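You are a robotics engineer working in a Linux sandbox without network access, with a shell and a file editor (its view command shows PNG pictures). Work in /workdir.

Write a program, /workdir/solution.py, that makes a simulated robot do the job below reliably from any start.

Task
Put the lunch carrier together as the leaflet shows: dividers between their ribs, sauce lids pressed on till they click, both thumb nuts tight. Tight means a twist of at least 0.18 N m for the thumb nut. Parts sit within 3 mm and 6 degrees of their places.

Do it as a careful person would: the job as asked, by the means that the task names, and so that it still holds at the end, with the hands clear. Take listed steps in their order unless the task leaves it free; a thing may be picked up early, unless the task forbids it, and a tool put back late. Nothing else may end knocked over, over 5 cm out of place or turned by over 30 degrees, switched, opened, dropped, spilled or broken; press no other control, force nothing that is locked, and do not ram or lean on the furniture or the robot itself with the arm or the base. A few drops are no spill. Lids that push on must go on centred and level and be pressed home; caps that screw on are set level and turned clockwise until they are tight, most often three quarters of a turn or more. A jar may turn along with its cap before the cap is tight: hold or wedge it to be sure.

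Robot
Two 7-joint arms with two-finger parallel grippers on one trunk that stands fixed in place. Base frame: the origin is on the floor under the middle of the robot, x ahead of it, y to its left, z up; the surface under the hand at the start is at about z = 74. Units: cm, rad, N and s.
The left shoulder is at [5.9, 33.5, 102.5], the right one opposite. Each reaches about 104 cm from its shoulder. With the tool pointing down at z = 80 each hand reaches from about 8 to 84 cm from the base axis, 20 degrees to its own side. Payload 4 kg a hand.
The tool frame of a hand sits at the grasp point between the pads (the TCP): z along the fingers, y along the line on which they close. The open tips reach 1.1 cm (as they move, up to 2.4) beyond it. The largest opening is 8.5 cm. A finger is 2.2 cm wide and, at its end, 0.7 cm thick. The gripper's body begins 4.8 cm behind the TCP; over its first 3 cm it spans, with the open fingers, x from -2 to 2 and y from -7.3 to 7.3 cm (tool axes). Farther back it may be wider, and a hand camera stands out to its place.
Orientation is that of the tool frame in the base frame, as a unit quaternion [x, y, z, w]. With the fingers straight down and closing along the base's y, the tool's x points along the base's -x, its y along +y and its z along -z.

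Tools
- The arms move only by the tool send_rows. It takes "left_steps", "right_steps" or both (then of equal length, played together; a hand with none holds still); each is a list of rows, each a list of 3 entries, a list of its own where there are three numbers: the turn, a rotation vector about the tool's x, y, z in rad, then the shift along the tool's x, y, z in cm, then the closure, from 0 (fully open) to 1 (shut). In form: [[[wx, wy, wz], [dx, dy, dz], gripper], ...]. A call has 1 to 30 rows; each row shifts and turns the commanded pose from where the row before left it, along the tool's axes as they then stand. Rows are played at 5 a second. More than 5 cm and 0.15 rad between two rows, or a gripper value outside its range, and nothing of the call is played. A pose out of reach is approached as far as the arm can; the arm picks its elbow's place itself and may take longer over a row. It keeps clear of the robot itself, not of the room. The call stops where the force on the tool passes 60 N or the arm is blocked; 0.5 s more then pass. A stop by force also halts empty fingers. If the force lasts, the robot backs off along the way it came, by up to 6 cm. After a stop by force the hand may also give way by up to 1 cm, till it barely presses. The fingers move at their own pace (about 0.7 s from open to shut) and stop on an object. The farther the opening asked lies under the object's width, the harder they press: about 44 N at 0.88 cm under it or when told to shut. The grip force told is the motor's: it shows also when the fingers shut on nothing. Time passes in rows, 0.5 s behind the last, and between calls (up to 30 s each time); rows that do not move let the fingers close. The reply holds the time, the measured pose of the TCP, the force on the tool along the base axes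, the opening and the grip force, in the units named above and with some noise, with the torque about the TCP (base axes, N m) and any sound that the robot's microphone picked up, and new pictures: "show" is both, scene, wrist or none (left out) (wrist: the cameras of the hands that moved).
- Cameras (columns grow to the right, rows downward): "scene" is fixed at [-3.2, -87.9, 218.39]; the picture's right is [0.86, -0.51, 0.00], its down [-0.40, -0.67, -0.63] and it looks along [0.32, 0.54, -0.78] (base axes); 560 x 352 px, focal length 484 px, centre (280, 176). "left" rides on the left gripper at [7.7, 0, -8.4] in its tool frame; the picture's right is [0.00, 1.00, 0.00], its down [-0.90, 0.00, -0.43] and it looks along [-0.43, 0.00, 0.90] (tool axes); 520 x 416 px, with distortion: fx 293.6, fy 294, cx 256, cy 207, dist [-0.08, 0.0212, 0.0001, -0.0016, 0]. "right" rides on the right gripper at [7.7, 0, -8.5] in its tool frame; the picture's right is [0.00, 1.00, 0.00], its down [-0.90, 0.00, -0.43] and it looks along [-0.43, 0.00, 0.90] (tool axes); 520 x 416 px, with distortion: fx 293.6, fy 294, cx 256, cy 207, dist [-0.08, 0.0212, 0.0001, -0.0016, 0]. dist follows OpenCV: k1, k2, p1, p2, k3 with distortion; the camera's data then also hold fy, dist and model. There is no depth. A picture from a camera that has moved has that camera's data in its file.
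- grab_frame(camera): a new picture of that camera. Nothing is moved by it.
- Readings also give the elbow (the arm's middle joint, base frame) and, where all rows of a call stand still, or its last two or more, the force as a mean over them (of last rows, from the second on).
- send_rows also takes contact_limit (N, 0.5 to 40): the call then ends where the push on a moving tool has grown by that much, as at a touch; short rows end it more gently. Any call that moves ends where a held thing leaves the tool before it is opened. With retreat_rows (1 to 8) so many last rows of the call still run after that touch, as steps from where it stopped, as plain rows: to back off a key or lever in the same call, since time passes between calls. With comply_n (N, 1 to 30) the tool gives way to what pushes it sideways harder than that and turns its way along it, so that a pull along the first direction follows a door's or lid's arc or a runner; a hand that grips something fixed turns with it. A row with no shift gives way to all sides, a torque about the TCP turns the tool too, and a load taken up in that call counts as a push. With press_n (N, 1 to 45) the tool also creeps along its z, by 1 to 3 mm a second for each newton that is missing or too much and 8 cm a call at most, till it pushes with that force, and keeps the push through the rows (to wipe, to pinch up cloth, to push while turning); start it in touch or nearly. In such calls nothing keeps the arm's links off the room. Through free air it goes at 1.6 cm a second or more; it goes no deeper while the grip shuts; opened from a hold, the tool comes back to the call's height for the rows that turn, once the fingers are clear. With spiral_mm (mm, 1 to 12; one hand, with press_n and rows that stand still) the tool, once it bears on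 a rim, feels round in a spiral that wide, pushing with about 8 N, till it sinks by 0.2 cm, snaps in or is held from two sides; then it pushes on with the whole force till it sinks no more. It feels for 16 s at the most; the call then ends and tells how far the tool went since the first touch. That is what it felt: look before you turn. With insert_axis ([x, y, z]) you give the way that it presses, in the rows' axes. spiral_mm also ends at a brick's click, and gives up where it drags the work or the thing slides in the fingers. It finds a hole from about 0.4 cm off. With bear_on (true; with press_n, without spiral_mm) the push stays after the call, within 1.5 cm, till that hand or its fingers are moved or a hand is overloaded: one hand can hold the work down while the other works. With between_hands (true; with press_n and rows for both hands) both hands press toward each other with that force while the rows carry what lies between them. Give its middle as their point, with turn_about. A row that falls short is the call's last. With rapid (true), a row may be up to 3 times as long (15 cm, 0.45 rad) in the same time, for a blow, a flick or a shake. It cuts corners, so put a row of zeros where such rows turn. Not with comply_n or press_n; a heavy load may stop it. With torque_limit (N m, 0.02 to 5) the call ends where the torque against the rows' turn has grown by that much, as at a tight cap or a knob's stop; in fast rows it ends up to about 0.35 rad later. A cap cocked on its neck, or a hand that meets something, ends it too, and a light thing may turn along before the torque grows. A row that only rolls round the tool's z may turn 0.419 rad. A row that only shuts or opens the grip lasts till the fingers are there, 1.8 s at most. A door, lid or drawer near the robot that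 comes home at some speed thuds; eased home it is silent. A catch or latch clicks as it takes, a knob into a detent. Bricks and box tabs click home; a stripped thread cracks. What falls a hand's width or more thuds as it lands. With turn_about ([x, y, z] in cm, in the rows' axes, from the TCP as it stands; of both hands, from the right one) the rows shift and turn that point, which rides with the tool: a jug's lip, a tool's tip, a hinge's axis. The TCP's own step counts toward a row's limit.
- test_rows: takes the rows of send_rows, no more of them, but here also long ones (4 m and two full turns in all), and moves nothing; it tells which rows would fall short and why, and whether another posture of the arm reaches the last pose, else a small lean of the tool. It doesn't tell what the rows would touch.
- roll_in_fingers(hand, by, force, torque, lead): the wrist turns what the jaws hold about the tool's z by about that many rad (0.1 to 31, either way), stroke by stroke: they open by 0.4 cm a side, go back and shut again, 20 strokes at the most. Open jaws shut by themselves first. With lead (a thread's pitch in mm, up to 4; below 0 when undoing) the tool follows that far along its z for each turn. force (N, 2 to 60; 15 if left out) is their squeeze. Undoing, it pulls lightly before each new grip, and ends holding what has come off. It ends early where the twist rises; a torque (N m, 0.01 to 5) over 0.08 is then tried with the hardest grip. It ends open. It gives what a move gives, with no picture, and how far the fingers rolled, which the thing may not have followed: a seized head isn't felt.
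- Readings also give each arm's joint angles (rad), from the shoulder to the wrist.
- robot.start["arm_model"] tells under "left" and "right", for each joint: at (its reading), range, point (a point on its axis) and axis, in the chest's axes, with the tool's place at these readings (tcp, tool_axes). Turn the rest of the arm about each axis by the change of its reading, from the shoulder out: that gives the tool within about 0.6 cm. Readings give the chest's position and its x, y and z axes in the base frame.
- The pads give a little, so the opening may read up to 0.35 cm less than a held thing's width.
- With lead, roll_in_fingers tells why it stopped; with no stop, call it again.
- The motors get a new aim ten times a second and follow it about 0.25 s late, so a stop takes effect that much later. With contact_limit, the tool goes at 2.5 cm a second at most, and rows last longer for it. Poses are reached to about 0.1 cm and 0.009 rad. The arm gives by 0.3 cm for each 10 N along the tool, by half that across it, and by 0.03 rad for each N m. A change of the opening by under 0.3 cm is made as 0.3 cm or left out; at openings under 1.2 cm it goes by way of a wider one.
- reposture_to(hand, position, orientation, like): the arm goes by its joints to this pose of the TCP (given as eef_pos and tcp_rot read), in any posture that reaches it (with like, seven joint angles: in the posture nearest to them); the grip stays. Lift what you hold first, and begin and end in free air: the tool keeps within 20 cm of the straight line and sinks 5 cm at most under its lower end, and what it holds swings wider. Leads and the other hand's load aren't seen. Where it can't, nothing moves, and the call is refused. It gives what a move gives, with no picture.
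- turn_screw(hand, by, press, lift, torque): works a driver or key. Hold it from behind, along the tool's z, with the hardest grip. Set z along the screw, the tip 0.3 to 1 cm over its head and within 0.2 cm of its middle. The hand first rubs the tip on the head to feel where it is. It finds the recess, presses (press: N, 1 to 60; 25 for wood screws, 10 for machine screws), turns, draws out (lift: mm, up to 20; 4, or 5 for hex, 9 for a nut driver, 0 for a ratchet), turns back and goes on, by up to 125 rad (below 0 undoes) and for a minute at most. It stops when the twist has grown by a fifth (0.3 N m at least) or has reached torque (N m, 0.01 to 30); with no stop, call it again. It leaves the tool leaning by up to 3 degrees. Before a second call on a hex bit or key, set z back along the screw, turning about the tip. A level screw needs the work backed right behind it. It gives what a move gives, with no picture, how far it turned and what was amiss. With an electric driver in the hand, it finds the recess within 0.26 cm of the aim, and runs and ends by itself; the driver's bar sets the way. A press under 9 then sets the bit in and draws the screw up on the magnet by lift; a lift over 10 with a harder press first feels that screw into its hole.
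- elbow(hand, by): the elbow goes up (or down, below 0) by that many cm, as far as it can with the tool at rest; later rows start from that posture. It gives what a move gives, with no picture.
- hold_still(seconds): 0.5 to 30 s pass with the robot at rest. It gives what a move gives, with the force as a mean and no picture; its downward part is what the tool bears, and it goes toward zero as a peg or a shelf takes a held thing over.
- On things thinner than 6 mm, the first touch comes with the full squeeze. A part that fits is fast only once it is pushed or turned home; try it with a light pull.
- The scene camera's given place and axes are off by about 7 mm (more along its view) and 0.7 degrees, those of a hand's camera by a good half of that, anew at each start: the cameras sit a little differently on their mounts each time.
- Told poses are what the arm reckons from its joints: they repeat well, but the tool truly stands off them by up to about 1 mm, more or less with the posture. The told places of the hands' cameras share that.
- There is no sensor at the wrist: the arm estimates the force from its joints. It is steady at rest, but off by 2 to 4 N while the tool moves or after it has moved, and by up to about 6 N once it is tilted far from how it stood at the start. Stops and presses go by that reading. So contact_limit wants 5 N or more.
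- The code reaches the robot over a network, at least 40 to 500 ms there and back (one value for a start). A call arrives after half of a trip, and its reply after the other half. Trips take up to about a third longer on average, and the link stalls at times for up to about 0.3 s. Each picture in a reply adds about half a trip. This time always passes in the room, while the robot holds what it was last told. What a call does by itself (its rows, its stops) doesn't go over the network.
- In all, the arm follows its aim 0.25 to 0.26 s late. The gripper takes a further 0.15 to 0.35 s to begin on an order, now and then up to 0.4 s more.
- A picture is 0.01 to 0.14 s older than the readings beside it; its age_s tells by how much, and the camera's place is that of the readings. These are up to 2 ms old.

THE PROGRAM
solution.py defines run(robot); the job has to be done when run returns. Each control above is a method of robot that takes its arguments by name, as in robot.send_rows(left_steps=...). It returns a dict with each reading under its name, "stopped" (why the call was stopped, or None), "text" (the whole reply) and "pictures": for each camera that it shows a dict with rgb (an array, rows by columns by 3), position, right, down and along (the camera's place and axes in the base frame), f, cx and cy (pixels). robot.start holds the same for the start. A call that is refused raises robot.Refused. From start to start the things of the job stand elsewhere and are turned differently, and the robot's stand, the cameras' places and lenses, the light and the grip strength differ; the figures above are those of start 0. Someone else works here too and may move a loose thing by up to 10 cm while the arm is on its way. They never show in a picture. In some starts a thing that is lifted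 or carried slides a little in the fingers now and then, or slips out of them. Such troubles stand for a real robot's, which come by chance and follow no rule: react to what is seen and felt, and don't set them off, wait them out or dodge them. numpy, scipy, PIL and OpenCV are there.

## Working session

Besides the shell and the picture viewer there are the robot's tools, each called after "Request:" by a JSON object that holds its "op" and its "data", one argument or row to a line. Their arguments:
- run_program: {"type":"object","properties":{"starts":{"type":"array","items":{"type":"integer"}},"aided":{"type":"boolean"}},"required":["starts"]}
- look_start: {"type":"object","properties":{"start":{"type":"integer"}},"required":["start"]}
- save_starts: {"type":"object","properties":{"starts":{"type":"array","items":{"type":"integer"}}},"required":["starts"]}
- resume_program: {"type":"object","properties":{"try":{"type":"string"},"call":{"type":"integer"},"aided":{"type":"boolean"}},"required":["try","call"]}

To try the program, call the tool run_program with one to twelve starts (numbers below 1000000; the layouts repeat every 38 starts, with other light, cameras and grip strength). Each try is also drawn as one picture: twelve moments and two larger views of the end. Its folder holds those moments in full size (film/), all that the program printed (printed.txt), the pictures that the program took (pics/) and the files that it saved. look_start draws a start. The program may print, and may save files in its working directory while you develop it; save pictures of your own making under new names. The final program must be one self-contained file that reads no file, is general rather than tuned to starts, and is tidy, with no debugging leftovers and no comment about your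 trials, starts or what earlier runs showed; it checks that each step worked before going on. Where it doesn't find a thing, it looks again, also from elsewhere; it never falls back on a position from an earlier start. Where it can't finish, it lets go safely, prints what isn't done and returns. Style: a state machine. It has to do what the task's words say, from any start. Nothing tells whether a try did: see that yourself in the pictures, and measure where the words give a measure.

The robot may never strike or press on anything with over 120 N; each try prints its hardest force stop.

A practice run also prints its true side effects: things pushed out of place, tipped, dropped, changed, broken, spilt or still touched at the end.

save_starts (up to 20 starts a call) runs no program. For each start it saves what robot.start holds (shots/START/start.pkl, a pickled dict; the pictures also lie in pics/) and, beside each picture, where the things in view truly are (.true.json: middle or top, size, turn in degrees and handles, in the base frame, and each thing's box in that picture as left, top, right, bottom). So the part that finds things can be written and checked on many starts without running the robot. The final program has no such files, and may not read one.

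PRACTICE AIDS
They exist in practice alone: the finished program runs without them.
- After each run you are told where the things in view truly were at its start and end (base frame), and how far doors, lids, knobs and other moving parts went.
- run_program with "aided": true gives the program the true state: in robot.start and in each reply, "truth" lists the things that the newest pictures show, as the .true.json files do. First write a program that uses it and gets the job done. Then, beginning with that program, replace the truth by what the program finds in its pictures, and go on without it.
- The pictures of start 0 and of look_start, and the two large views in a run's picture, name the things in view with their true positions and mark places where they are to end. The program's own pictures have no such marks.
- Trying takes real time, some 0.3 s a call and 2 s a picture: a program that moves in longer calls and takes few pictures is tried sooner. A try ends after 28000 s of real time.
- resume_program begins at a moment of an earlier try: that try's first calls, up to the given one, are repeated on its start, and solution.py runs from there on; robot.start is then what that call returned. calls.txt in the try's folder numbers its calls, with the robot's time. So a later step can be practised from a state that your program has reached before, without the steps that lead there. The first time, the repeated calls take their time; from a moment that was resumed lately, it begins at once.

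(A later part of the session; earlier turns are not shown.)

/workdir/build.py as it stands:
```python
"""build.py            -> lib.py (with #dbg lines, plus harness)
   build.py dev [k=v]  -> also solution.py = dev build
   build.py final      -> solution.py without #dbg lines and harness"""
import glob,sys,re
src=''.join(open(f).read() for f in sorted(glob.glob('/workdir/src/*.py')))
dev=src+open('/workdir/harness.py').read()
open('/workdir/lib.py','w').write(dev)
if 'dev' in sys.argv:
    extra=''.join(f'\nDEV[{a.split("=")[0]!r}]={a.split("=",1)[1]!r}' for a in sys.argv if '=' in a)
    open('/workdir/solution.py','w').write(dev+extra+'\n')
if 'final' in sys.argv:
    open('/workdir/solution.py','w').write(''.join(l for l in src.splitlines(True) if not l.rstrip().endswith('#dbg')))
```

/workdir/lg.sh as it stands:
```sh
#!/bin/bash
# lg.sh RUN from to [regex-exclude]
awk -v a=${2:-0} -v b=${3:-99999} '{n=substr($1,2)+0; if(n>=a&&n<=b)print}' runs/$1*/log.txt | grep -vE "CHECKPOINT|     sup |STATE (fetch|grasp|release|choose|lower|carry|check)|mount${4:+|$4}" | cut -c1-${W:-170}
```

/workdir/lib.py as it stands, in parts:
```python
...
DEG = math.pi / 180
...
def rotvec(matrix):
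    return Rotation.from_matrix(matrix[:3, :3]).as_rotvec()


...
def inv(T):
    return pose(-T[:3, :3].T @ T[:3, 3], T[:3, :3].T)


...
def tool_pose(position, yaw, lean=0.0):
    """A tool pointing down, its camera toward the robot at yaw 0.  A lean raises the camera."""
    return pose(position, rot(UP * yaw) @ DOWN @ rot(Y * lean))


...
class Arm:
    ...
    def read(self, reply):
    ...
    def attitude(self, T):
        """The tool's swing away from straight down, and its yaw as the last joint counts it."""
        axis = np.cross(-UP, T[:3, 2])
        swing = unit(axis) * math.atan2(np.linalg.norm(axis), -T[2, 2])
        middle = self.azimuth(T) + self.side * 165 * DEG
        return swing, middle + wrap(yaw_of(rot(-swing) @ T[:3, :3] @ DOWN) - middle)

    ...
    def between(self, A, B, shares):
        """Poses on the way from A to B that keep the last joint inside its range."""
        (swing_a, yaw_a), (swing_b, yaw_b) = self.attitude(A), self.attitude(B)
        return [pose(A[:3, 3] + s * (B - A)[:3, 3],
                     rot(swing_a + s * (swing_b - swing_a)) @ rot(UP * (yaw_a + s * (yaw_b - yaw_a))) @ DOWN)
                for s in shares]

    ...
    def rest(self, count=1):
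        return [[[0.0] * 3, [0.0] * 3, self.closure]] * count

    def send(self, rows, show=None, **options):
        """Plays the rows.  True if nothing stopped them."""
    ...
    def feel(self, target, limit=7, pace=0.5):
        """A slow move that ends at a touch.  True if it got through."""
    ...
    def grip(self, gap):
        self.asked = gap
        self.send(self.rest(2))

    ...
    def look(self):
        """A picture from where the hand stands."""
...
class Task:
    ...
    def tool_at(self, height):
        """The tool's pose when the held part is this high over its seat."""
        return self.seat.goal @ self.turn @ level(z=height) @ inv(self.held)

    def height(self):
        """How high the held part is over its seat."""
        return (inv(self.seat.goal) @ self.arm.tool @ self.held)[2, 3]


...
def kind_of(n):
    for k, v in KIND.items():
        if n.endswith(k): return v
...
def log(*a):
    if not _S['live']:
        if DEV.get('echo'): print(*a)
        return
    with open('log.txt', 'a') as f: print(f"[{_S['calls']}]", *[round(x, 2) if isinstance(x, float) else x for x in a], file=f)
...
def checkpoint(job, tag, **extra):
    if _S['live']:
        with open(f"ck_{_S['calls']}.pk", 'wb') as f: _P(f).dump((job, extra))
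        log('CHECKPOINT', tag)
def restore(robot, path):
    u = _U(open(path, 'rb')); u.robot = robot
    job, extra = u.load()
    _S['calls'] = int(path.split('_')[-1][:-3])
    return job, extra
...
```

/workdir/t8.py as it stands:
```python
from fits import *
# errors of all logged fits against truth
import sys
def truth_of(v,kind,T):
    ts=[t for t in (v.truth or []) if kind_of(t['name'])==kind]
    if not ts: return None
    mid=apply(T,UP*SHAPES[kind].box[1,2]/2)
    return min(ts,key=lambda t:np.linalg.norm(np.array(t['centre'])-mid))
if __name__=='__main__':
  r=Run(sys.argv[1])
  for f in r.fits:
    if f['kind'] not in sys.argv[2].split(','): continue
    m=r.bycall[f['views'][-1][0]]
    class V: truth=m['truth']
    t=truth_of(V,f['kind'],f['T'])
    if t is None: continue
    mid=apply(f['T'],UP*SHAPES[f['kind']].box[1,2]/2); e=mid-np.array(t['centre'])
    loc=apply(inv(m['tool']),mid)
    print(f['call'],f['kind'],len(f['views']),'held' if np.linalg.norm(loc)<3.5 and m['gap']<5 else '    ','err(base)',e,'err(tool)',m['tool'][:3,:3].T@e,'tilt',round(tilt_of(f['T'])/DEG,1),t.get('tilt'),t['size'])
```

Request:
{"op": "run_program", "data": {
  "starts": [35,3,5,7],
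  "aided": true
}}

```text
start 35: the program ran to its end; ended at 967 s after 467 calls; force stops 0; side effects: none; picture: runs/016_start35/film.png
truly, at the start (base frame, cm): lunch carrier frame middle [70.0, 19.7, 83.8], turned -86.0 degrees; blue enamel pot middle [75.3, 40.3, 77.5], turned -45.0 degrees; steel pot lid middle [80.7, -2.4, 75.6], turned -91.0 degrees; pot divider middle [69.9, -16.7, 76.5], turned -91.0 degrees; white enamel pot middle [51.9, 62.3, 77.5], turned -115.0 degrees; steel pot lid middle [79.0, -15.6, 75.6], turned -179.0 degrees; pot divider middle [64.4, -16.5, 76.5], turned -91.0 degrees; red enamel pot middle [75.2, 55.0, 77.5], turned -45.0 degrees; steel pot lid middle [66.9, -2.1, 75.6], turned -91.0 degrees; yellow sauce cup middle [62.5, 43.7, 76.1], turned -90.0 degrees; orange sauce cup middle [60.4, 34.0, 76.1], turned 118.0 degrees; handle bar middle [56.9, -3.4, 77.2], turned -91.0 degrees; yellow sauce lid middle [53.6, 35.9, 75.4], turned -18.0 degrees; thumb nut middle [56.7, -14.0, 75.6], turned -102.0 degrees; orange sauce lid middle [55.0, 43.6, 75.4], turned -180.0 degrees; thumb nut middle [57.6, -20.8, 75.6], turned 130.0 degrees
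truly, at the end (base frame, cm): lunch carrier frame middle [54.1, 14.0, 83.8], turned -45.0 degrees; blue enamel pot middle [54.1, 14.0, 77.2], turned -45.0 degrees; steel pot lid middle [80.7, -2.4, 75.6], turned -91.0 degrees; white enamel pot middle [54.1, 14.0, 83.0], turned -45.0 degrees; steel pot lid middle [54.2, 14.0, 85.2], turned 166.0 degrees; red enamel pot middle [54.2, 14.0, 88.7], turned -45.0 degrees; steel pot lid middle [54.2, 14.0, 79.4], turned -73.0 degrees; yellow sauce cup middle [55.9, 12.3, 87.7], turned -57.0 degrees; orange sauce cup middle [52.5, 15.7, 87.7], turned 74.0 degrees; yellow sauce lid middle [55.9, 12.3, 89.1], turned 54.0 degrees; orange sauce lid middle [55.9, 32.8, 75.4], turned -47.0 degrees; thumb nut middle [57.6, -20.8, 75.6], turned 130.0 degrees; enamel pot board middle [67.0, 47.7, 74.4], turned -90.0 degrees
Setback with the lid: it slipped out of the fingers
Setback with the orange cap: it slipped out of the fingers
Setback with the orange cap: there is no way to take the orange cap there
Setback with the orange cap: there is no way to take the orange cap there
Setback with the orange cap: there is no way to take the orange cap there
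Setback with the orange cap: there is no way to take the orange cap there
Setback with the orange cap: there is no way to take the orange cap there
Setback with the orange cap: there is no way to take the orange cap there
Setback with the orange cap: there is no way to take the orange cap there
Not done: orange cap, lid, bar, nut, nut

start 3: the program ran to its end; ended at 891 s after 429 calls; force stops 0; side effects: none; picture: runs/016_start3/film.png
truly, at the start (base frame, cm): lunch carrier frame middle [67.0, 10.7, 83.8], turned -92.0 degrees; blue enamel pot middle [80.4, 26.8, 77.5], turned 171.0 degrees; steel pot lid middle [78.5, -12.3, 75.6], turned -96.0 degrees; pot divider middle [66.6, -25.6, 76.5], turned -96.0 degrees; white enamel pot middle [59.4, 44.2, 77.5], turned -45.0 degrees; steel pot lid middle [77.1, -26.7, 75.6], turned -96.0 degrees; pot divider middle [61.1, -25.1, 76.5], turned -96.0 degrees; red enamel pot middle [79.7, 44.6, 77.5], turned -151.0 degrees; steel pot lid middle [64.8, -10.9, 75.6], turned -96.0 degrees; yellow sauce cup middle [63.2, 33.0, 76.1], turned -90.0 degrees; orange sauce cup middle [57.0, 15.7, 75.3], turned 66.0 degrees; handle bar middle [54.7, -11.4, 77.2], turned -96.0 degrees; yellow sauce lid middle [55.7, 25.8, 75.4], turned 180.0 degrees; thumb nut middle [54.2, -23.9, 75.6], turned 174.0 degrees; orange sauce lid middle [55.7, 33.0, 75.4], turned 180.0 degrees; thumb nut middle [53.6, -29.6, 75.6], turned 174.0 degrees
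truly, at the end (base frame, cm): lunch carrier frame middle [54.0, 4.9, 83.8], turned -45.0 degrees; blue enamel pot middle [54.1, 4.9, 77.2], turned 136.0 degrees; steel pot lid middle [78.5, -12.3, 75.6], turned -96.0 degrees; white enamel pot middle [54.1, 4.9, 83.0], turned -45.0 degrees; steel pot lid middle [54.1, 5.0, 85.2], turned -65.0 degrees; red enamel pot middle [54.1, 4.9, 88.7], turned -45.0 degrees; steel pot lid middle [54.1, 4.9, 79.4], turned -88.0 degrees; yellow sauce cup middle [55.8, 3.2, 87.7], turned -75.0 degrees; orange sauce cup middle [52.4, 6.6, 87.7], turned -55.0 degrees; handle bar middle [54.7, -11.4, 77.2], turned -96.0 degrees; yellow sauce lid middle [55.7, 25.8, 75.4], turned 180.0 degrees; thumb nut middle [54.2, -23.9, 75.6], turned 174.0 degrees; orange sauce lid middle [55.7, 33.0, 75.4], turned 180.0 degrees; thumb nut middle [53.6, -29.6, 75.6], turned 174.0 degrees; enamel pot board middle [67.7, 37.0, 74.4], turned -90.0 degrees
Setback with the white pot: it has been moved
Setback with the divider: it slipped out of the fingers
Setback with the yellow cup: it has moved in the fingers
Setback with the orange cup: it does not go in
Setback with the orange cup: it has moved in the fingers
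Setback with the orange cup: it does not go in
Setback with the orange cup: it does not go in
Setback with the orange cup: it is not where it was put
Setback with the orange cup: it does not go in
Setback with the orange cup: it does not go in
Setback with the orange cup: it does not go in
Not done: orange cup, yellow cap, orange cap, lid, bar, nut, nut

start 5: the program ran to its end; ended at 994 s after 496 calls; force stops 0; side effects: vianda nut0 is still touched; picture: runs/016_start5/film.png
truly, at the start (base frame, cm): lunch carrier frame middle [65.4, 10.1, 83.8], turned -81.0 degrees; blue enamel pot middle [70.7, 30.4, 77.5], turned -46.0 degrees; steel pot lid middle [73.8, -11.1, 75.6], turned -92.0 degrees; pot divider middle [62.8, -25.3, 76.5], turned -92.0 degrees; white enamel pot middle [51.8, 52.1, 77.5], turned -86.0 degrees; steel pot lid middle [75.3, -24.9, 75.6], turned 84.0 degrees; pot divider middle [57.3, -25.2, 76.5], turned -92.0 degrees; red enamel pot middle [70.9, 45.1, 77.5], turned -46.0 degrees; steel pot lid middle [60.0, -10.7, 75.6], turned -92.0 degrees; yellow sauce cup middle [58.0, 34.0, 76.1], turned -91.0 degrees; orange sauce cup middle [50.9, 9.3, 75.3], turned -112.0 degrees; handle bar middle [49.9, -11.9, 77.2], turned -92.0 degrees; yellow sauce lid middle [50.4, 27.0, 75.4], turned 179.0 degrees; thumb nut middle [50.4, -24.5, 75.6], turned 178.0 degrees; orange sauce lid middle [50.5, 34.2, 75.4], turned 179.0 degrees; thumb nut middle [49.1, -28.9, 75.6], turned 7.0 degrees
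truly, at the end (base frame, cm): lunch carrier frame middle [52.0, 7.9, 83.8], turned -45.0 degrees; blue enamel pot middle [52.0, 7.9, 77.2], turned -45.0 degrees; steel pot lid middle [52.2, 7.9, 90.9], turned -107.0 degrees; white enamel pot middle [52.1, 7.9, 83.0], turned -45.0 degrees; steel pot lid middle [52.2, 8.0, 85.2], turned 114.0 degrees; red enamel pot middle [52.1, 7.9, 88.7], turned -45.0 degrees; steel pot lid middle [52.1, 7.8, 79.4], turned -80.0 degrees; yellow sauce cup middle [53.9, 6.2, 87.7], turned -47.0 degrees; orange sauce cup middle [50.4, 9.7, 87.7], turned 168.0 degrees; handle bar middle [52.0, 7.9, 94.1], turned -45.0 degrees; yellow sauce lid middle [53.9, 6.2, 89.1], turned -121.0 degrees; thumb nut middle [56.7, 3.3, 94.7], turned -153.0 degrees; orange sauce lid middle [50.4, 9.7, 89.1], turned -92.0 degrees; thumb nut middle [54.4, -28.4, 75.6], turned 14.0 degrees; pot lid board middle [63.5, -18.3, 75.1], turned -92.0 degrees; lunch carrier leaflet middle [93.2, 5.8, 87.3], turned -87.0 degrees
Setback with the nut: it has been moved
Traceback (most recent call last):
  File "solution.py", line 1885, in run
    else: _final_run(robot)
          ~~~~~~~~~~^^^^^^^
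  File "solution.py", line 1816, in run
    job.run(job.survey)
    ~~~~~~~^^^^^^^^^^^^
  File "solution.py", line 1386, in run
    state = state()
  File "solution.py", line 1682, in screw
    raise NotImplementedError
NotImplementedError

start 7: the program ran to its end; ended at 936 s after 465 calls; force stops 0; side effects: vianda nut1 is still touched; picture: runs/016_start7/film.png
truly, at the start (base frame, cm): lunch carrier frame middle [71.3, 16.3, 83.8], turned -172.0 degrees; blue enamel pot middle [75.8, 34.8, 77.5], turned -44.0 degrees; steel pot lid middle [80.2, -7.9, 75.6], turned -92.0 degrees; pot divider middle [69.3, -22.1, 76.5], turned -92.0 degrees; white enamel pot middle [56.0, 52.1, 77.5], turned 78.0 degrees; steel pot lid middle [79.8, -22.4, 75.6], turned -92.0 degrees; pot divider middle [63.8, -21.9, 76.5], turned -92.0 degrees; red enamel pot middle [75.6, 49.5, 77.5], turned -44.0 degrees; steel pot lid middle [66.4, -7.5, 75.6], turned -92.0 degrees; yellow sauce cup middle [63.0, 38.1, 76.1], turned -89.0 degrees; orange sauce cup middle [57.8, 12.3, 75.3], turned -35.0 degrees; handle bar middle [56.4, -8.7, 77.2], turned -92.0 degrees; yellow sauce lid middle [55.6, 30.7, 75.4], turned -179.0 degrees; thumb nut middle [56.8, -21.2, 75.6], turned 178.0 degrees; orange sauce lid middle [55.5, 37.9, 75.4], turned -179.0 degrees; thumb nut middle [56.7, -27.0, 75.6], turned 178.0 degrees
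truly, at the end (base frame, cm): lunch carrier frame middle [55.1, 8.1, 83.8], turned 135.0 degrees; blue enamel pot middle [55.2, 8.0, 77.2], turned -45.0 degrees; steel pot lid middle [55.2, 8.0, 90.9], turned -88.0 degrees; white enamel pot middle [55.1, 8.1, 83.0], turned 135.0 degrees; steel pot lid middle [55.1, 8.1, 85.2], turned -107.0 degrees; red enamel pot middle [55.2, 8.1, 88.7], turned -45.0 degrees; steel pot lid middle [55.3, 8.0, 79.4], turned -80.0 degrees; yellow sauce cup middle [57.0, 6.4, 87.7], turned -47.0 degrees; orange sauce cup middle [53.5, 9.8, 87.7], turned -131.0 degrees; handle bar middle [55.1, 8.0, 94.2], turned -45.0 degrees; yellow sauce lid middle [57.0, 6.4, 89.1], turned -104.0 degrees; orange sauce lid middle [53.5, 9.8, 89.1], turned -101.0 degrees; thumb nut middle [50.5, 12.7, 94.6], turned -152.0 degrees; enamel pot board middle [67.4, 42.1, 74.4], turned -89.0 degrees; pot lid board middle [70.0, -15.1, 75.1], turned -92.0 degrees
Traceback (most recent call last):
  File "solution.py", line 1885, in run
    else: _final_run(robot)
          ~~~~~~~~~~^^^^^^^
  File "solution.py", line 1816, in run
    job.run(job.survey)
    ~~~~~~~^^^^^^^^^^^^
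  File "solution.py", line 1386, in run
    state = state()
  File "solution.py", line 1682, in screw
    raise NotImplementedError
NotImplementedError
```

```bash
cd /workdir && export OMP_NUM_THREADS=1; grep -E "==  |SETBACK|located|press|touch" runs/016_start35/log.txt | cut -c1-120 | tail -22; echo; ./lg.sh 016_start3 290 400 "candid|refit (red|white)|STATE" | head -60; echo; grep -E "==  .*(cap|nut)|press|touch|KEY" runs/016_start[57]/log.txt | cut -d: -f2- | cut -c1-120; python t8.py 016_start7 nut | cut -c1-100;  python t8.py 016_start5 nut | cut -c1-100
```

```text
[351] ==  yellow cap left 4.75 0.15,0.26,2.57 yaw 60.0 tilt 0.0 to 55.87,12.37,88.55 yaw 135.2 tilt 0.0
[374] STATE press yellow cap 734.7
[374] CHECKPOINT press
[381]   touch [ 0.07  0.03 -0.05] [-0.7 -0.3  1.3]
[382]   press 14 [ 0.16 -0.01 -0.13] [-1.7  0.3 14.3] 
[383]   press 22 [ 0.14 -0.04 -0.25] [-5.2  0.5 23.3] snap
[390] ==  orange cap left 8.73 -0.05,-0.08,2.73 yaw 60.0 tilt 10.0 to 52.59,15.65,88.38 yaw 135.1 tilt 0.0
[402] SETBACK it slipped out of the fingers
[410]   located orange cap 55.88,32.82,76.30 yaw 3.0 tilt 177.1 0.69
[410] SETBACK there is no way to take the orange cap there
[419]   located orange cap 55.93,32.84,76.23 yaw -3.1 tilt 174.5 0.66
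[419] SETBACK there is no way to take the orange cap there
[428]   located orange cap 55.93,32.84,76.25 yaw -3.2 tilt 173.6 0.67
[428] SETBACK there is no way to take the orange cap there
[437]   located orange cap 55.91,32.83,76.21 yaw -0.1 tilt 174.0 0.67
[437] SETBACK there is no way to take the orange cap there
[446]   located orange cap 55.94,32.84,76.25 yaw -3.1 tilt 174.4 0.68
[446] SETBACK there is no way to take the orange cap there
[455]   located orange cap 55.94,32.85,76.26 yaw -3.2 tilt 173.5 0.67
[455] SETBACK there is no way to take the orange cap there
[464]   located orange cap 55.94,32.84,76.25 yaw -0.1 tilt 174.2 0.68
[464] SETBACK there is no way to take the orange cap there

[290] SETBACK it has moved in the fingers
[294]   held yellow cup [ 0.    0.   -0.01] [-0.05 -0.   -0.  ] 0.6
[296]   held yellow cup [-0.13  0.02  0.13] [-0.24 -2.16 -0.01] 0.6
[298]   settled [-0.01  0.01  0.75] [ 0.13 -0.05 -0.31] [-0.6  0.4 -0.2]
[300]   seated [ 0.02 -0.06  0.  ] [-0.1  1.3  5. ]
[307]   refit yellow cup 55.74,3.19,86.43 yaw 15.3 tilt 2.0 moved [-0.03 -0.07  0.13] sup 0.52 168 [0.04 0.04 0.04]
[307]   rel [-0.05  0.14  0.12] tilt 1.97 yaw 0.0
[307] ==  orange cup left 5.22 1.15,1.15,3.28 yaw 135.0 tilt 0.0 to 52.35,6.69,86.30 yaw 135.2 tilt 0.0
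[309]   refit orange cup 56.91,15.60,74.13 yaw -3.0 tilt 0.8 moved [0.   0.02 0.19] sup 0.63 89 [0.05 0.05 0.13]
[311]   refit orange cup 56.93,15.67,73.93 yaw -3.0 tilt 0.7 moved [ 0.02  0.07 -0.19] sup 0.53 179 [0.03 0.03 0.05]
[314]   last look [0.01 0.02 0.01] 0.48 75
[316]   at grasp [-0.12 -0.05  0.03] gap 0.6 34.8
[318]   held orange cup [-0.14  0.04 -0.02] [ 0.13 -0.04 -0.  ] 0.6
[320]   held orange cup [-0.01 -0.01  0.  ] [ 0.06 -0.57  0.  ] 0.6
[322]   held orange cup [ 0.08  0.02 -0.27] [-1.45 -3.1  -0.05] 0.6
[325]   settled [ 0.01 -0.02  0.81] [0.22 0.08 0.05] [-0.4  0.3  0.6]
[327]   seated [0.03 0.03 0.41] [-0.6  0.5  1.9]
[327] SETBACK it does not go in
[331]   held orange cup [-0.03 -0.03  0.01] [-0.06  0.06 -0.01] 0.6
[333] SETBACK it has moved in the fingers
[337]   held orange cup [0. 0. 0.] [ 0.01 -0.03  0.  ] 0.6
[339]   held orange cup [ 0.21 -0.08 -0.64] [-0.95 -3.53 -0.1 ] 0.6
[345]   settled [-0.05 -0.08  0.97] [ 0.03 -0.31  0.1 ] [-7.2  0.3 24.4]
[346]   seated [-0.05 -0.03  0.95] [-1.5  1.5  3.8]
[346] SETBACK it does not go in
[350]   held orange cup [-0.23  0.04  0.47] [1.11 0.27 0.12] 0.64
[352]   held orange cup [ 0.03  0.03 -0.01] [ 0.    0.21 -0.  ] 0.64
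[354]   settled [-0.02 -0.03  0.83] [ 0.05  0.15 -0.05] [-0.9  1.9  1.4]
[356]   seated [-0.05 -0.    0.45] [-1.   0.9  1.7]
[356] SETBACK it does not go in
[360]   held orange cup [-0.02 -0.03  0.03] [0.25 0.01 0.03] 0.64
[362]   set down 0.31 [-0.1  0.  -1.1]
[369]   refit orange cup 64.95,17.02,74.29 yaw -134.7 tilt 2.0 moved [-0.14  0.04 -0.02] sup 0.31 177 [0.04 0.04 0.06]
[369] SETBACK it is not where it was put
[377]   located orange cup 64.93,17.05,73.89 yaw 0.0 tilt 1.5 0.62
[377]   refit frame 53.95,4.90,73.98 yaw 134.2 tilt 0.0 moved [-0.03 -0.09  0.04] sup 0.43 174 [0.05 0.04 0.09]
[377] ==  orange cup left 5.28 1.57,-0.42,3.28 yaw 75.0 tilt 0.0 to 52.41,6.60,86.28 yaw 135.3 tilt 0.0
[379]   refit orange cup 64.99,17.08,73.95 yaw -0.1 tilt 0.8 moved [0.05 0.03 0.06] sup 0.52 89 [0.06 0.04 0.13]
[381]   refit orange cup 65.00,17.09,73.98 yaw -0.1 tilt 0.8 moved [0.02 0.01 0.03] sup 0.5 179 [0.04 0.03 0.05]
[383]   last look [ 0.03 -0.03  0.01] 0.39 74
[385]   at grasp [-0.01  0.03 -0.01] gap 0.64 35.3
[387]   held orange cup [-0.08  0.04 -0.01] [-0.17 -0.55 -0.  ] 0.64
[389]   held orange cup [-0.    0.01  0.01] [ 0.04 -0.02  0.  ] 0.64
[391]   held orange cup [ 0.04  0.02 -0.17] [-1.1  -2.54 -0.04] 0.64
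[396]   settled [ 0.1  -0.04  0.7 ] [ 0.36  0.24 -0.42] [ 0.8 -0.8  0. ]
[398]   seated [-0.05  0.04  0.3 ] [0.2 0.4 1. ]
[398] SETBACK it does not go in
[291]   settled [ 0.01 -0.08  3.11] [-0.48 -0.09  0.31] [-1.9  0.6 -1.7]
[293]   seated [ 0.01  0.03 -0.03] [-1.6  0.8  3.7]
[300]   refit frame 54.09,13.99,73.99 yaw 135.1 tilt 0.1 moved [-0.   -0.01 -0.02] sup 0.58 145 [0.03 0.04 0.05]
[300]   rel [ 0.03 -0.07 -0.05] tilt 0.11 yaw 0.03
[300] ==  yellow cup left 4.37 -1.15,1.15,3.28 yaw 45.0 tilt 0.0 to 55.81,12.34,86.29 yaw 135.1 tilt 0.0
[302]   refit yellow cup 62.49,43.69,74.72 yaw -2.9 tilt 0.7 moved [-0.03 -0.    0.03] sup 0.51 89 [0.05 0.05 0.14]
[304]   refit yellow cup 62.49,43.70,74.70 yaw -2.9 tilt 0.5 moved [-0.    0.   -0.02] sup 0.53 179 [0.03 0.04 0.05]
[307]   last look [-0.01 -0.03  0.  ] 0.52 76
[309]   at grasp [ 0.04  0.03 -0.01] gap 0.6 28.4
[311]   held yellow cup [-0.04 -0.03 -0.01] [ 0.24 -0.65  0.01] 0.6
[313]   held yellow cup [-0.01 -0.01  0.  ] [ 0.26 -0.06  0.  ] 0.6
[315]   held yellow cup [0.03 0.02 0.02] [-0.21  0.11 -0.  ] 0.6
[316]   settled [ 0.02 -0.03  0.81] [ 0.17 -0.07 -0.13] [-1.4 -1.2 -0.3]

[331] ==  yellow cap left 4.38 0.08,0.29,2.57 yaw 75.0 tilt 0.0 to 53.75,6.34,88.39 yaw 134.9 tilt 0.0
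[355] STATE press yellow cap 720.8
[355] CHECKPOINT press
[362]   touch [0.02 0.01 0.03] [-1.4 -2.5  1.8]
[363]   press 14 [ 0.09 -0.04 -0.03] [-2.9 -1.9 14.5] 
[364]    KEY heard snap
[364]   press 22 [ 0.08 -0.07 -0.16] [-5.1 -0.9 22.3] snap
[371] ==  orange cap left 9.12 -0.07,-0.07,2.73 yaw 45.0 tilt 10.0 to 50.45,9.58,88.35 yaw 134.9 tilt 0.0
[391] STATE press orange cap 791.9
[391] CHECKPOINT press
[396]   touch [ 0.   -0.02  0.13] [-0.9 -1.3  0.2]
[397]   press 14 [ 0.09 -0.01  0.06] [-2.7 -0.4 13.5] 
[398]    KEY heard snap
[398]   press 22 [ 0.07 -0.02 -0.05] [-4.4  1.5 21.4] snap
[462] ==  nut right 3.39 0.00,0.00,2.84 yaw -75.0 tilt 0.0 to 56.69,3.28,92.19 yaw 134.7 tilt 0.0
[478] ==  nut right 3.44 0.00,0.00,2.84 yaw -75.0 tilt 0.0 to 56.69,3.28,92.19 yaw 134.7 tilt 0.0
[314] ==  yellow cap left 4.61 0.15,0.26,2.57 yaw 60.0 tilt 0.0 to 56.83,6.37,88.55 yaw 135.2 tilt 0.0
[333] STATE press yellow cap 696.5
[333] CHECKPOINT press
[338]   touch [0.01 0.08 0.  ] [-0.8 -0.5  1.1]
[339]   press 14 [ 0.1   0.01 -0.07] [-1.2  0.2 14.1] 
[340]    KEY heard snap
[340]   press 22 [ 0.09 -0.03 -0.18] [-4.2  2.2 22.2] snap
[347] ==  orange cap left 10.08 -0.14,-0.25,2.78 yaw 60.0 tilt 15.0 to 53.52,9.69,88.49 yaw 135.0 tilt 0.0
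[374] STATE press orange cap 770.6
[374] CHECKPOINT press
[380]   touch [ 0.03 -0.02  0.12] [0.1 0.9 0.7]
[381]   press 14 [ 0.11 -0.02  0.04] [-1.8  0.9 13.8] 
[382]    KEY heard snap
[382]   press 22 [ 0.09 -0.02 -0.09] [-4.1  1.6 21.4] snap
[447] ==  nut right 3.7 0.00,0.00,2.84 yaw -75.0 tilt 0.0 to 50.42,12.70,92.19 yaw -45.1 tilt 0.0
449 nut 1      err(base) [-0.01  -0.026  0.045] err(tool) [-0.023 -0.018 -0.044] tilt 1.3 0 [2.6, 2.
451 nut 2      err(base) [-0.057 -0.043 -0.034] err(tool) [-0.026 -0.065  0.036] tilt 0.7 0 [2.6, 2.
457 nut 1 held err(base) [-0.033 -0.003 -0.015] err(tool) [ 0.005 -0.032  0.015] tilt 0.5 0 [2.6, 2.
459 nut 1 held err(base) [-0.034  0.013 -0.037] err(tool) [ 0.032 -0.014  0.038] tilt 0.2 1 [2.6, 2.
461 nut 1 held err(base) [-0.024  0.002 -0.03 ] err(tool) [ 0.018 -0.015  0.03 ] tilt 0.3 0 [2.6, 2.
464 nut 1      err(base) [ 0.018 -0.028  0.111] err(tool) [-0.032  0.011 -0.111] tilt 0.6 0 [2.6, 2.
466 nut 2      err(base) [ 0.065 -0.01  -0.034] err(tool) [-0.023  0.061  0.034] tilt 0.3 0 [2.6, 2.
478 nut 3      err(base) [ 0.062 -0.035 -0.064] err(tool) [ 0.065 -0.029  0.064] tilt 2.3 0 [2.6, 2.
481 nut 1      err(base) [-0.012  0.044  0.031] err(tool) [ 0.045 -0.001 -0.032] tilt 1.5 0 [2.6, 2.
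483 nut 2      err(base) [-0.018  0.05   0.044] err(tool) [ 0.053 -0.006 -0.044] tilt 1.1 0 [2.6, 2.
491 nut 1 held err(base) [-0.023  0.06   0.037] err(tool) [ 0.064 -0.007 -0.037] tilt 0.6 1 [2.6, 2.
493 nut 1 held err(base) [-0.023  0.034  0.069] err(tool) [ 0.041  0.007 -0.069] tilt 0.3 1 [2.6, 2.
495 nut 1 held err(base) [0.004 0.017 0.089] err(tool) [ 0.011  0.015 -0.088] tilt 0.3 1 [2.6, 2.6, 
```

```bash
cd /workdir && ls runs/016_start7/ck_46*; cat > exp/n.py <<'E'
def main(robot):
    job,_=restore(robot,'/workdir/runs/016_start7/ck_465.pk')
    for arm in job.arms: arm.read(robot.start)
    task=job.task; arm=task.arm
    def tell(tag):
        v=arm.look()
        ts=[t for t in arm.reply['truth'] if kind_of(t['name']) in ('nut','frame')]
        log(tag,'h',task.height(),'yaw',arm.attitude(arm.tool)[1]/DEG,arm.force,arm.torque,arm.gap,arm.heard,[(t['centre'],t['yaw'],t.get('tilt')) for t in ts if t['centre'][2]>80])
    tell('start')
    arm.feel(task.tool_at(0.3),5,0.3); tell('touch')
    arm.send(arm.rest(5),press_n=4); tell('press')
    arm.send([[[0,0,0.13],[0,0,0],arm.closure]]*6,press_n=4,torque_limit=0.3); tell('turned')
    for by in (1.5,3.0,6.28):
        arm.read(robot.roll_in_fingers(hand=arm.name,by=by,force=20,torque=0.25,lead=1.25))
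        log(arm.reply['text'][-500:] if by==1.5 else '')
        arm.asked=arm.gap
        tell('roll')
E
python build.py dev script=n
```

```text
runs/016_start7/ck_461.pk
runs/016_start7/ck_465.pk
```

Request:
{"op": "resume_program", "data": {
  "try": "016_start7",
  "call": 465,
  "aided": true
}}

```text
start 7: the program ran to its end; ended at 1010 s after 15 calls; force stops 0; side effects: none; picture: runs/017_start7/film.png
truly, at the start (base frame, cm): lunch carrier frame middle [71.3, 16.3, 83.8], turned -172.0 degrees; blue enamel pot middle [75.8, 34.8, 77.5], turned -44.0 degrees; steel pot lid middle [80.2, -7.9, 75.6], turned -92.0 degrees; pot divider middle [69.3, -22.1, 76.5], turned -92.0 degrees; white enamel pot middle [56.0, 52.1, 77.5], turned 78.0 degrees; steel pot lid middle [79.8, -22.4, 75.6], turned -92.0 degrees; pot divider middle [63.8, -21.9, 76.5], turned -92.0 degrees; red enamel pot middle [75.6, 49.5, 77.5], turned -44.0 degrees; steel pot lid middle [66.4, -7.5, 75.6], turned -92.0 degrees; yellow sauce cup middle [63.0, 38.1, 76.1], turned -89.0 degrees; orange sauce cup middle [57.8, 12.3, 75.3], turned -35.0 degrees; handle bar middle [56.4, -8.7, 77.2], turned -92.0 degrees; yellow sauce lid middle [55.6, 30.7, 75.4], turned -179.0 degrees; thumb nut middle [56.8, -21.2, 75.6], turned 178.0 degrees; orange sauce lid middle [55.5, 37.9, 75.4], turned -179.0 degrees; thumb nut middle [56.7, -27.0, 75.6], turned 178.0 degrees
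truly, at the end (base frame, cm): lunch carrier frame middle [55.1, 8.2, 83.8], turned 134.0 degrees; blue enamel pot middle [55.2, 8.2, 77.2], turned -46.0 degrees; steel pot lid middle [55.2, 8.2, 90.9], turned -90.0 degrees; pot divider middle [55.1, 8.3, 82.3], turned -47.0 degrees; white enamel pot middle [55.1, 8.3, 83.0], turned 133.0 degrees; steel pot lid middle [55.2, 8.3, 85.2], turned -108.0 degrees; pot divider middle [55.2, 8.2, 76.6], turned -47.0 degrees; red enamel pot middle [55.2, 8.2, 88.7], turned -46.0 degrees; steel pot lid middle [55.3, 8.2, 79.4], turned -82.0 degrees; yellow sauce cup middle [56.9, 6.5, 87.7], turned -48.0 degrees; orange sauce cup middle [53.6, 10.0, 87.7], turned -133.0 degrees; handle bar middle [55.1, 8.1, 94.2], turned -47.0 degrees; yellow sauce lid middle [56.9, 6.5, 89.1], turned -106.0 degrees; orange sauce lid middle [53.6, 10.0, 89.1], turned -103.0 degrees; thumb nut middle [50.6, 13.0, 93.4], turned -103.0 degrees; enamel pot board middle [67.4, 42.1, 74.4], turned -89.0 degrees
```

```bash
cd /workdir && cut -c1-260 runs/017_start7/log.txt; grep roll_in runs/017_start7/moves.txt | cut -c1-700; export OMP_NUM_THREADS=1; COLS=3 python fits.py 017_start7 470:raw 476:raw 480:raw
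```

```text
[466] start h 1.69 yaw -45.08 [ 0.7  0.5 -0.6] [-0.19  0.16  0.1 ] 2.48  [([55.1, 8.1, 83.8], 135.0, 0), ([50.5, 12.7, 94.6], -152.0, 0)]
[470] touch h 0.72 yaw -45.04 [-1.1  1.1  1.7] [0.01 0.1  0.12] 2.39  [([55.1, 8.1, 83.8], 135.0, 0), ([50.4, 12.7, 93.7], -157.0, 0)]
[472] press h 0.72 yaw -45.03 [-1.7  1.2  4.4] [-0.02  0.14  0.13] 2.39  [([55.1, 8.1, 83.8], 135.0, 0), ([50.4, 12.7, 93.7], -157.0, 0)]
[474] turned h 0.7 yaw -90.22 [-0.4  2.2  5.5] [-0.15  0.09  0.07] 2.39  [([55.1, 8.1, 83.8], 135.0, 0), ([50.4, 12.7, 93.6], 158.0, 0)]
[475]    KEY fingers rolled 1.501
[475]    KEY strokes 2
[475] : [11.59, 34.2, 144.19]
right_eef_pos: [50.48, 12.66, 95.3]
right_tcp_rot: [0.999, 0.035, -0.004, -0.004]
right_wrist_force: [1.5, -0.3, -1.0]
right_mean force: [0.56, 0.0, 0.73]
right_ft_torque: [-0.05, 0.13, 0.05]
right_finger_gap: 3.61
right_grasp_force: 0.1
right_joint angles: [0.892, 0.883, 0.288, 0.796, -0.234, 1.487, -0.616]
right_elbow: [26.9, -7.99, 129.1]
chest position: [-0.0, 0.0, 102.49]
chest axes: [[1.0, 0.0, 0.0], [0.0, 1.0, 0.0], [0.0, 0.0, 1.0]]
fingers rolled: 1.501
strokes: 2
[476] roll h 0.35 yaw -175.98 [ 1.2 -0.2 -0.9] [-0.07  0.09  0.04] 3.61  [([55.1, 8.1, 83.8], 135.0, 0), ([50.4, 12.7, 93.6], 72.0, 0)]
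[477]    KEY fingers rolled 3.002
[477]    KEY strokes 3
[477] 
[478] roll h 0.32 yaw -227.71 [0.6 0.  0.4] [-0.17  0.18  0.01] 3.63  [([55.1, 8.1, 83.8], 135.0, 0), ([50.4, 12.8, 93.6], -100.0, 0)]
[479]    KEY fingers rolled 6.283
[479]    KEY strokes 3
[479] 
[480] roll h 0.18 yaw -228.21 [ 1.5 -0.4 -0.6] [-0.05  0.22  0.07] 3.84  [([55.1, 8.2, 83.8], 134.0, 0), ([50.6, 13.0, 93.4], -103.0, 0)]
[480] END real 217.05 cpu 1.2
[475] roll_in_fingers right 0 {'by': 1.5, 'force': 20, 'torque': 0.25, 'lead': 1.25} [50.48, 12.66, 95.3] F [1.5, -0.3, -1.0] T [-0.05, 0.13, 0.05] gap 3.61 0.1  | fingers rolled: 1.501 strokes: 2
[477] roll_in_fingers right 0 {'by': 3.0, 'force': 20, 'torque': 0.25, 'lead': 1.25} [50.5, 12.69, 95.27] F [0.6, 0.0, 0.4] T [-0.16, 0.19, 0.01] gap 3.63 0.0  | fingers rolled: 3.002 strokes: 3
[479] roll_in_fingers right 0 {'by': 6.28, 'force': 20, 'torque': 0.25, 'lead': 1.25} [50.49, 12.98, 95.14] F [1.5, -0.4, -0.8] T [-0.05, 0.22, 0.07] gap 3.84 0.1  | fingers rolled: 6.283 strokes: 3
```

View /workdir/v/m.png

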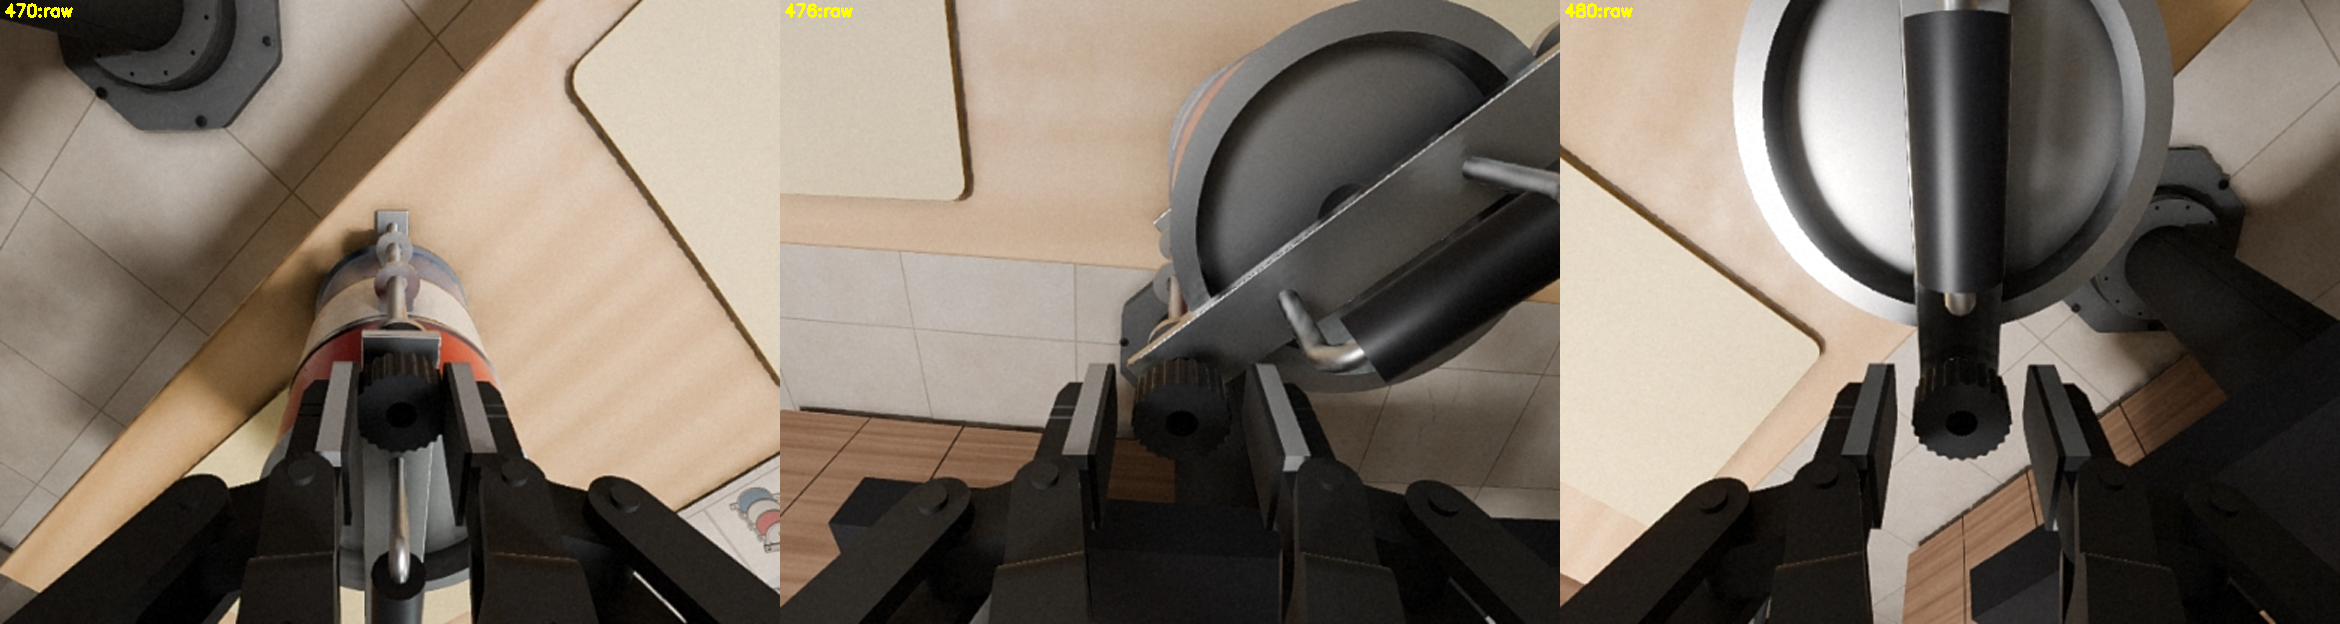

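```bash
cd /workdir && cat > exp/n.py <<'E'
def main(robot):
    job,_=restore(robot,'/workdir/runs/016_start7/ck_465.pk')
    for arm in job.arms: arm.read(robot.start)
    task=job.task; arm=task.arm
    def tell(tag):
        v=arm.look()
        ts=[t for t in arm.reply['truth'] if kind_of(t['name']) in ('nut','frame')]
        log(tag,'h',task.height(),'yaw',arm.attitude(arm.tool)[1]/DEG,arm.force,arm.torque,arm.gap,arm.heard,[(t['centre'],t['yaw'],t.get('tilt')) for t in ts if t['centre'][2]>80])
    arm.feel(task.tool_at(0.3),5,0.3); tell('touch')
    neutral=arm.attitude(arm.tool)[1]; P=arm.tool[:3,3].copy()
    def to(T,n):
        ps=[arm.tool]+arm.between(arm.tool,T,np.arange(1,n+1)/n)
        return [[rotvec(inv(A)@B).tolist(),(inv(A)@B)[:3,3].tolist(),arm.closure] for A,B in zip(ps,ps[1:])]
    S=55*DEG; z=P[2]
    for k in range(24):
        before=arm.attitude(arm.tool)[1]
        z-=0.125*(before-neutral+S)/2/math.pi
        ok=arm.send(to(tool_pose((*P[:2],z),neutral-S),8),torque_limit=0.12)
        log('stroke',k,ok,arm.tool[:3,3]-P,arm.attitude(arm.tool)[1]/DEG,arm.force,arm.torque,arm.gap,arm.stopped or '')
        if k%6==0: tell('x')
        if not ok: break
        arm.asked=3.3; rows=arm.rest()+to(tool_pose((*P[:2],z),neutral+S),8)
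        arm.asked=0; arm.send(rows+arm.rest())
    tell('down')
    checkpoint(job,'down')
    arm.asked=3.3; rows=arm.rest()+to(tool_pose((*P[:2],z),neutral+S),8); arm.send(rows); tell('open')
    arm.grip(0); tell('shut')
    for k in range(10):
        ok=arm.send([[[0,0,0.03],[0,0,0],arm.closure]]*3+arm.rest(3),torque_limit=0.3); t=arm.torque; tell(f'slow {ok} {t}')
        if not ok: break
    log(arm.reply['truth'][-3:])
E
python build.py dev script=n
```

```text
(no output)
```

Request:
{"op": "resume_program", "data": {
  "try": "016_start7",
  "call": 465,
  "aided": true
}}

```text
start 7: the program ran to its end; ended at 1011 s after 39 calls; force stops 0; side effects: vianda nut1 is still touched; picture: runs/018_start7/film.png
truly, at the start (base frame, cm): lunch carrier frame middle [71.3, 16.3, 83.8], turned -172.0 degrees; blue enamel pot middle [75.8, 34.8, 77.5], turned -44.0 degrees; steel pot lid middle [80.2, -7.9, 75.6], turned -92.0 degrees; pot divider middle [69.3, -22.1, 76.5], turned -92.0 degrees; white enamel pot middle [56.0, 52.1, 77.5], turned 78.0 degrees; steel pot lid middle [79.8, -22.4, 75.6], turned -92.0 degrees; pot divider middle [63.8, -21.9, 76.5], turned -92.0 degrees; red enamel pot middle [75.6, 49.5, 77.5], turned -44.0 degrees; steel pot lid middle [66.4, -7.5, 75.6], turned -92.0 degrees; yellow sauce cup middle [63.0, 38.1, 76.1], turned -89.0 degrees; orange sauce cup middle [57.8, 12.3, 75.3], turned -35.0 degrees; handle bar middle [56.4, -8.7, 77.2], turned -92.0 degrees; yellow sauce lid middle [55.6, 30.7, 75.4], turned -179.0 degrees; thumb nut middle [56.8, -21.2, 75.6], turned 178.0 degrees; orange sauce lid middle [55.5, 37.9, 75.4], turned -179.0 degrees; thumb nut middle [56.7, -27.0, 75.6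], turned 178.0 degrees
truly, at the end (base frame, cm): lunch carrier frame middle [55.0, 8.0, 83.8], turned 135.0 degrees; blue enamel pot middle [55.1, 8.0, 77.2], turned -45.0 degrees; steel pot lid middle [55.1, 8.0, 90.9], turned -88.0 degrees; white enamel pot middle [55.0, 8.1, 83.0], turned 135.0 degrees; steel pot lid middle [55.1, 8.0, 85.2], turned -107.0 degrees; red enamel pot middle [55.1, 8.0, 88.7], turned -45.0 degrees; steel pot lid middle [55.2, 8.0, 79.4], turned -80.0 degrees; handle bar middle [55.0, 7.9, 94.1], turned -45.0 degrees; thumb nut middle [50.3, 12.6, 93.5], turned 11.0 degrees; pot lid board middle [70.0, -15.1, 75.1], turned -92.0 degrees; enamel pot board middle [67.4, 42.1, 74.4], turned -89.0 degrees
```

```bash
cd /workdir && cut -c1-220 runs/018_start7/log.txt
```

```text
[469] touch h 0.72 yaw -45.08 [ 0.4 -0.3  0.5] [0.02 0.2  0.14] 2.39  [([55.1, 8.1, 83.8], 135.0, 0), ([50.4, 12.7, 93.7], -158.0, 0)]
[470] stroke 0 True [-0.02  0.01 -0.02] -100.3 [-0.1 -1.3  0.3] [0.08 0.03 0.05] 2.39 
[471] x h 0.7 yaw -100.2 [ 0.1 -1.2  0.3] [0.09 0.02 0.02] 2.39  [([55.1, 8.1, 83.8], 135.0, 0), ([50.4, 12.7, 93.6], 147.0, 0)]
[473] stroke 1 True [-0.01  0.   -0.01] -99.98 [-0.8  0.4  0.7] [-0.13 -0.07 -0.07] 2.6 
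[475] stroke 2 True [-0.05 -0.05 -0.16] -100.55 [-0.7 -0.2 -1. ] [0.11 0.03 0.04] 2.39 
[477] stroke 3 True [-0.01  0.02 -0.09] -100.3 [-0.2  0.2  2.1] [ 0.12  0.27 -0.08] 2.6 
[479]    STOP send_rows stopped in row 8 (right hand): the torque grew by the amount asked; the commanded pose is now the measured one
[479] stroke 4 False [-0.02  0.06 -0.22] -97.29 [-1.5  0.8  2.1] [-0.01 -0.06  0.04] 2.39 stopped in row 8 (right hand): the torque grew by the amount asked; the commanded pose is now the measured one
[480] down h 0.5 yaw -97.19 [-0.8  0.6  1.9] [-0.01 -0.08  0.04] 2.39  [([55.0, 8.0, 83.8], 135.0, 0), ([50.4, 12.7, 93.5], 61.0, 0)]
[480] CHECKPOINT down
[482] open h 0.53 yaw 10.02 [-0.3 -0.9 -0.7] [ 0.02  0.03 -0.04] 3.31  [([55.0, 8.0, 83.8], 135.0, 0), ([50.4, 12.7, 93.5], 61.0, 0)]
[484] shut h 0.56 yaw 10.01 [0.9 1.7 0. ] [-0.03  0.34 -0.06] 2.55  [([55.0, 8.0, 83.8], 135.0, 0), ([50.3, 12.7, 93.5], 61.0, 0)]
[486] slow True [-0.03  0.27  0.12] h 0.55 yaw 4.93 [ 0.   2.2 -0.3] [-0.01  0.29  0.12] 2.55  [([55.0, 8.0, 83.8], 135.0, 0), ([50.3, 12.7, 93.5], 56.0, 0)]
[488] slow True [-0.13  0.08  0.06] h 0.55 yaw -0.34 [-0.1  2.5  0.5] [-0.14  0.1   0.06] 2.55  [([55.0, 8.0, 83.8], 135.0, 0), ([50.3, 12.7, 93.5], 51.0, 0)]
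[490] slow True [-0.13  0.01  0.12] h 0.55 yaw -5.47 [-0.6  2.6  0.2] [-0.13  0.01  0.11] 2.55  [([55.0, 8.0, 83.8], 135.0, 0), ([50.3, 12.7, 93.5], 46.0, 0)]
[492] slow True [-0.08 -0.08  0.01] h 0.54 yaw -10.42 [-1.2  2.1  1.7] [-0.17  0.02  0.01] 2.55  [([55.0, 8.0, 83.8], 135.0, 0), ([50.3, 12.6, 93.5], 41.0, 0)]
[494] slow True [0.06 0.09 0.06] h 0.56 yaw -15.84 [ 1.   0.6 -2.2] [0.06 0.12 0.05] 2.55  [([55.0, 8.0, 83.8], 135.0, 0), ([50.3, 12.6, 93.5], 36.0, 0)]
[496] slow True [0.02 0.15 0.03] h 0.55 yaw -20.7 [-0.9 -0.8  0.3] [0.02 0.15 0.01] 2.55  [([55.0, 8.0, 83.8], 135.0, 0), ([50.3, 12.7, 93.5], 31.0, 0)]
[498] slow True [-0.13  0.23  0.  ] h 0.55 yaw -26.01 [0.4 2.3 1.1] [-0.16  0.25 -0.03] 2.55  [([55.0, 8.0, 83.8], 135.0, 0), ([50.3, 12.6, 93.5], 26.0, 0)]
[500] slow True [0.18 0.1  0.03] h 0.54 yaw -31.23 [ 0.4 -1.5 -0.5] [0.19 0.1  0.03] 2.55  [([55.0, 8.0, 83.8], 135.0, 0), ([50.3, 12.6, 93.5], 21.0, 0)]
[502] slow True [0.04 0.16 0.04] h 0.54 yaw -36.17 [ 1.  -1.1 -1.2] [0.04 0.16 0.04] 2.55  [([55.0, 8.0, 83.8], 135.0, 0), ([50.3, 12.6, 93.5], 16.0, 0)]
[504] slow True [-0.14  0.16  0.02] h 0.54 yaw -41.33 [0.8 0.2 0.1] [-0.14  0.16  0.02] 2.55  [([55.0, 8.0, 83.8], 135.0, 0), ([50.3, 12.6, 93.5], 11.0, 0)]
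[504] [{'name': 'thumb nut', 'centre': [50.3, 12.6, 93.5], 'size': [2.6, 2.6, 1.6], 'yaw': 11.0, 'tilt': 0, 'foot_top_z': [92.7, 94.3]}, {'name': 'pot lid board', 'centre': [70.0, -15.1, 75.1], 'size': [30.5, 33.5, 2.2],
[504] END real 264.69 cpu 0.73
```

```bash
cd /workdir && python - <<'E'
s=open('exp/n.py').read()
a=s.index("        ok=arm.send(to(tool_pose((*P[:2],z),neutral-S),8),torque_limit=0.12)")
s=s[:a]+'''        ok=arm.send(to(tool_pose((*P[:2],z),neutral-S),8),torque_limit=0.3)
        log('stroke',k,ok,arm.tool[:3,3]-P,arm.attitude(arm.tool)[1]/DEG,arm.force,arm.torque,arm.gap)
        if k>13 or not ok:
            tell('x'); checkpoint(job,'down')
            fr=[t for t in arm.reply['truth'] if kind_of(t['name'])=='frame'][0]
            if abs(fr['yaw']-135)>4 or (not ok and k>12): break
        arm.asked=3.3; rows=arm.rest()+to(tool_pose((*P[:2],z),neutral+S),8)
        arm.asked=0; arm.send(rows+arm.rest())
    for k in range(3):
        ok=arm.send([[[0,0,0.03],[0,0,0],arm.closure]]*3+arm.rest(3),torque_limit=0.3); t=arm.torque; tell(f'slow {ok} {t}')
        if not ok: break
'''
open('exp/n.py','w').write(s)
E
python build.py dev script=n
```

```text
(no output)
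```

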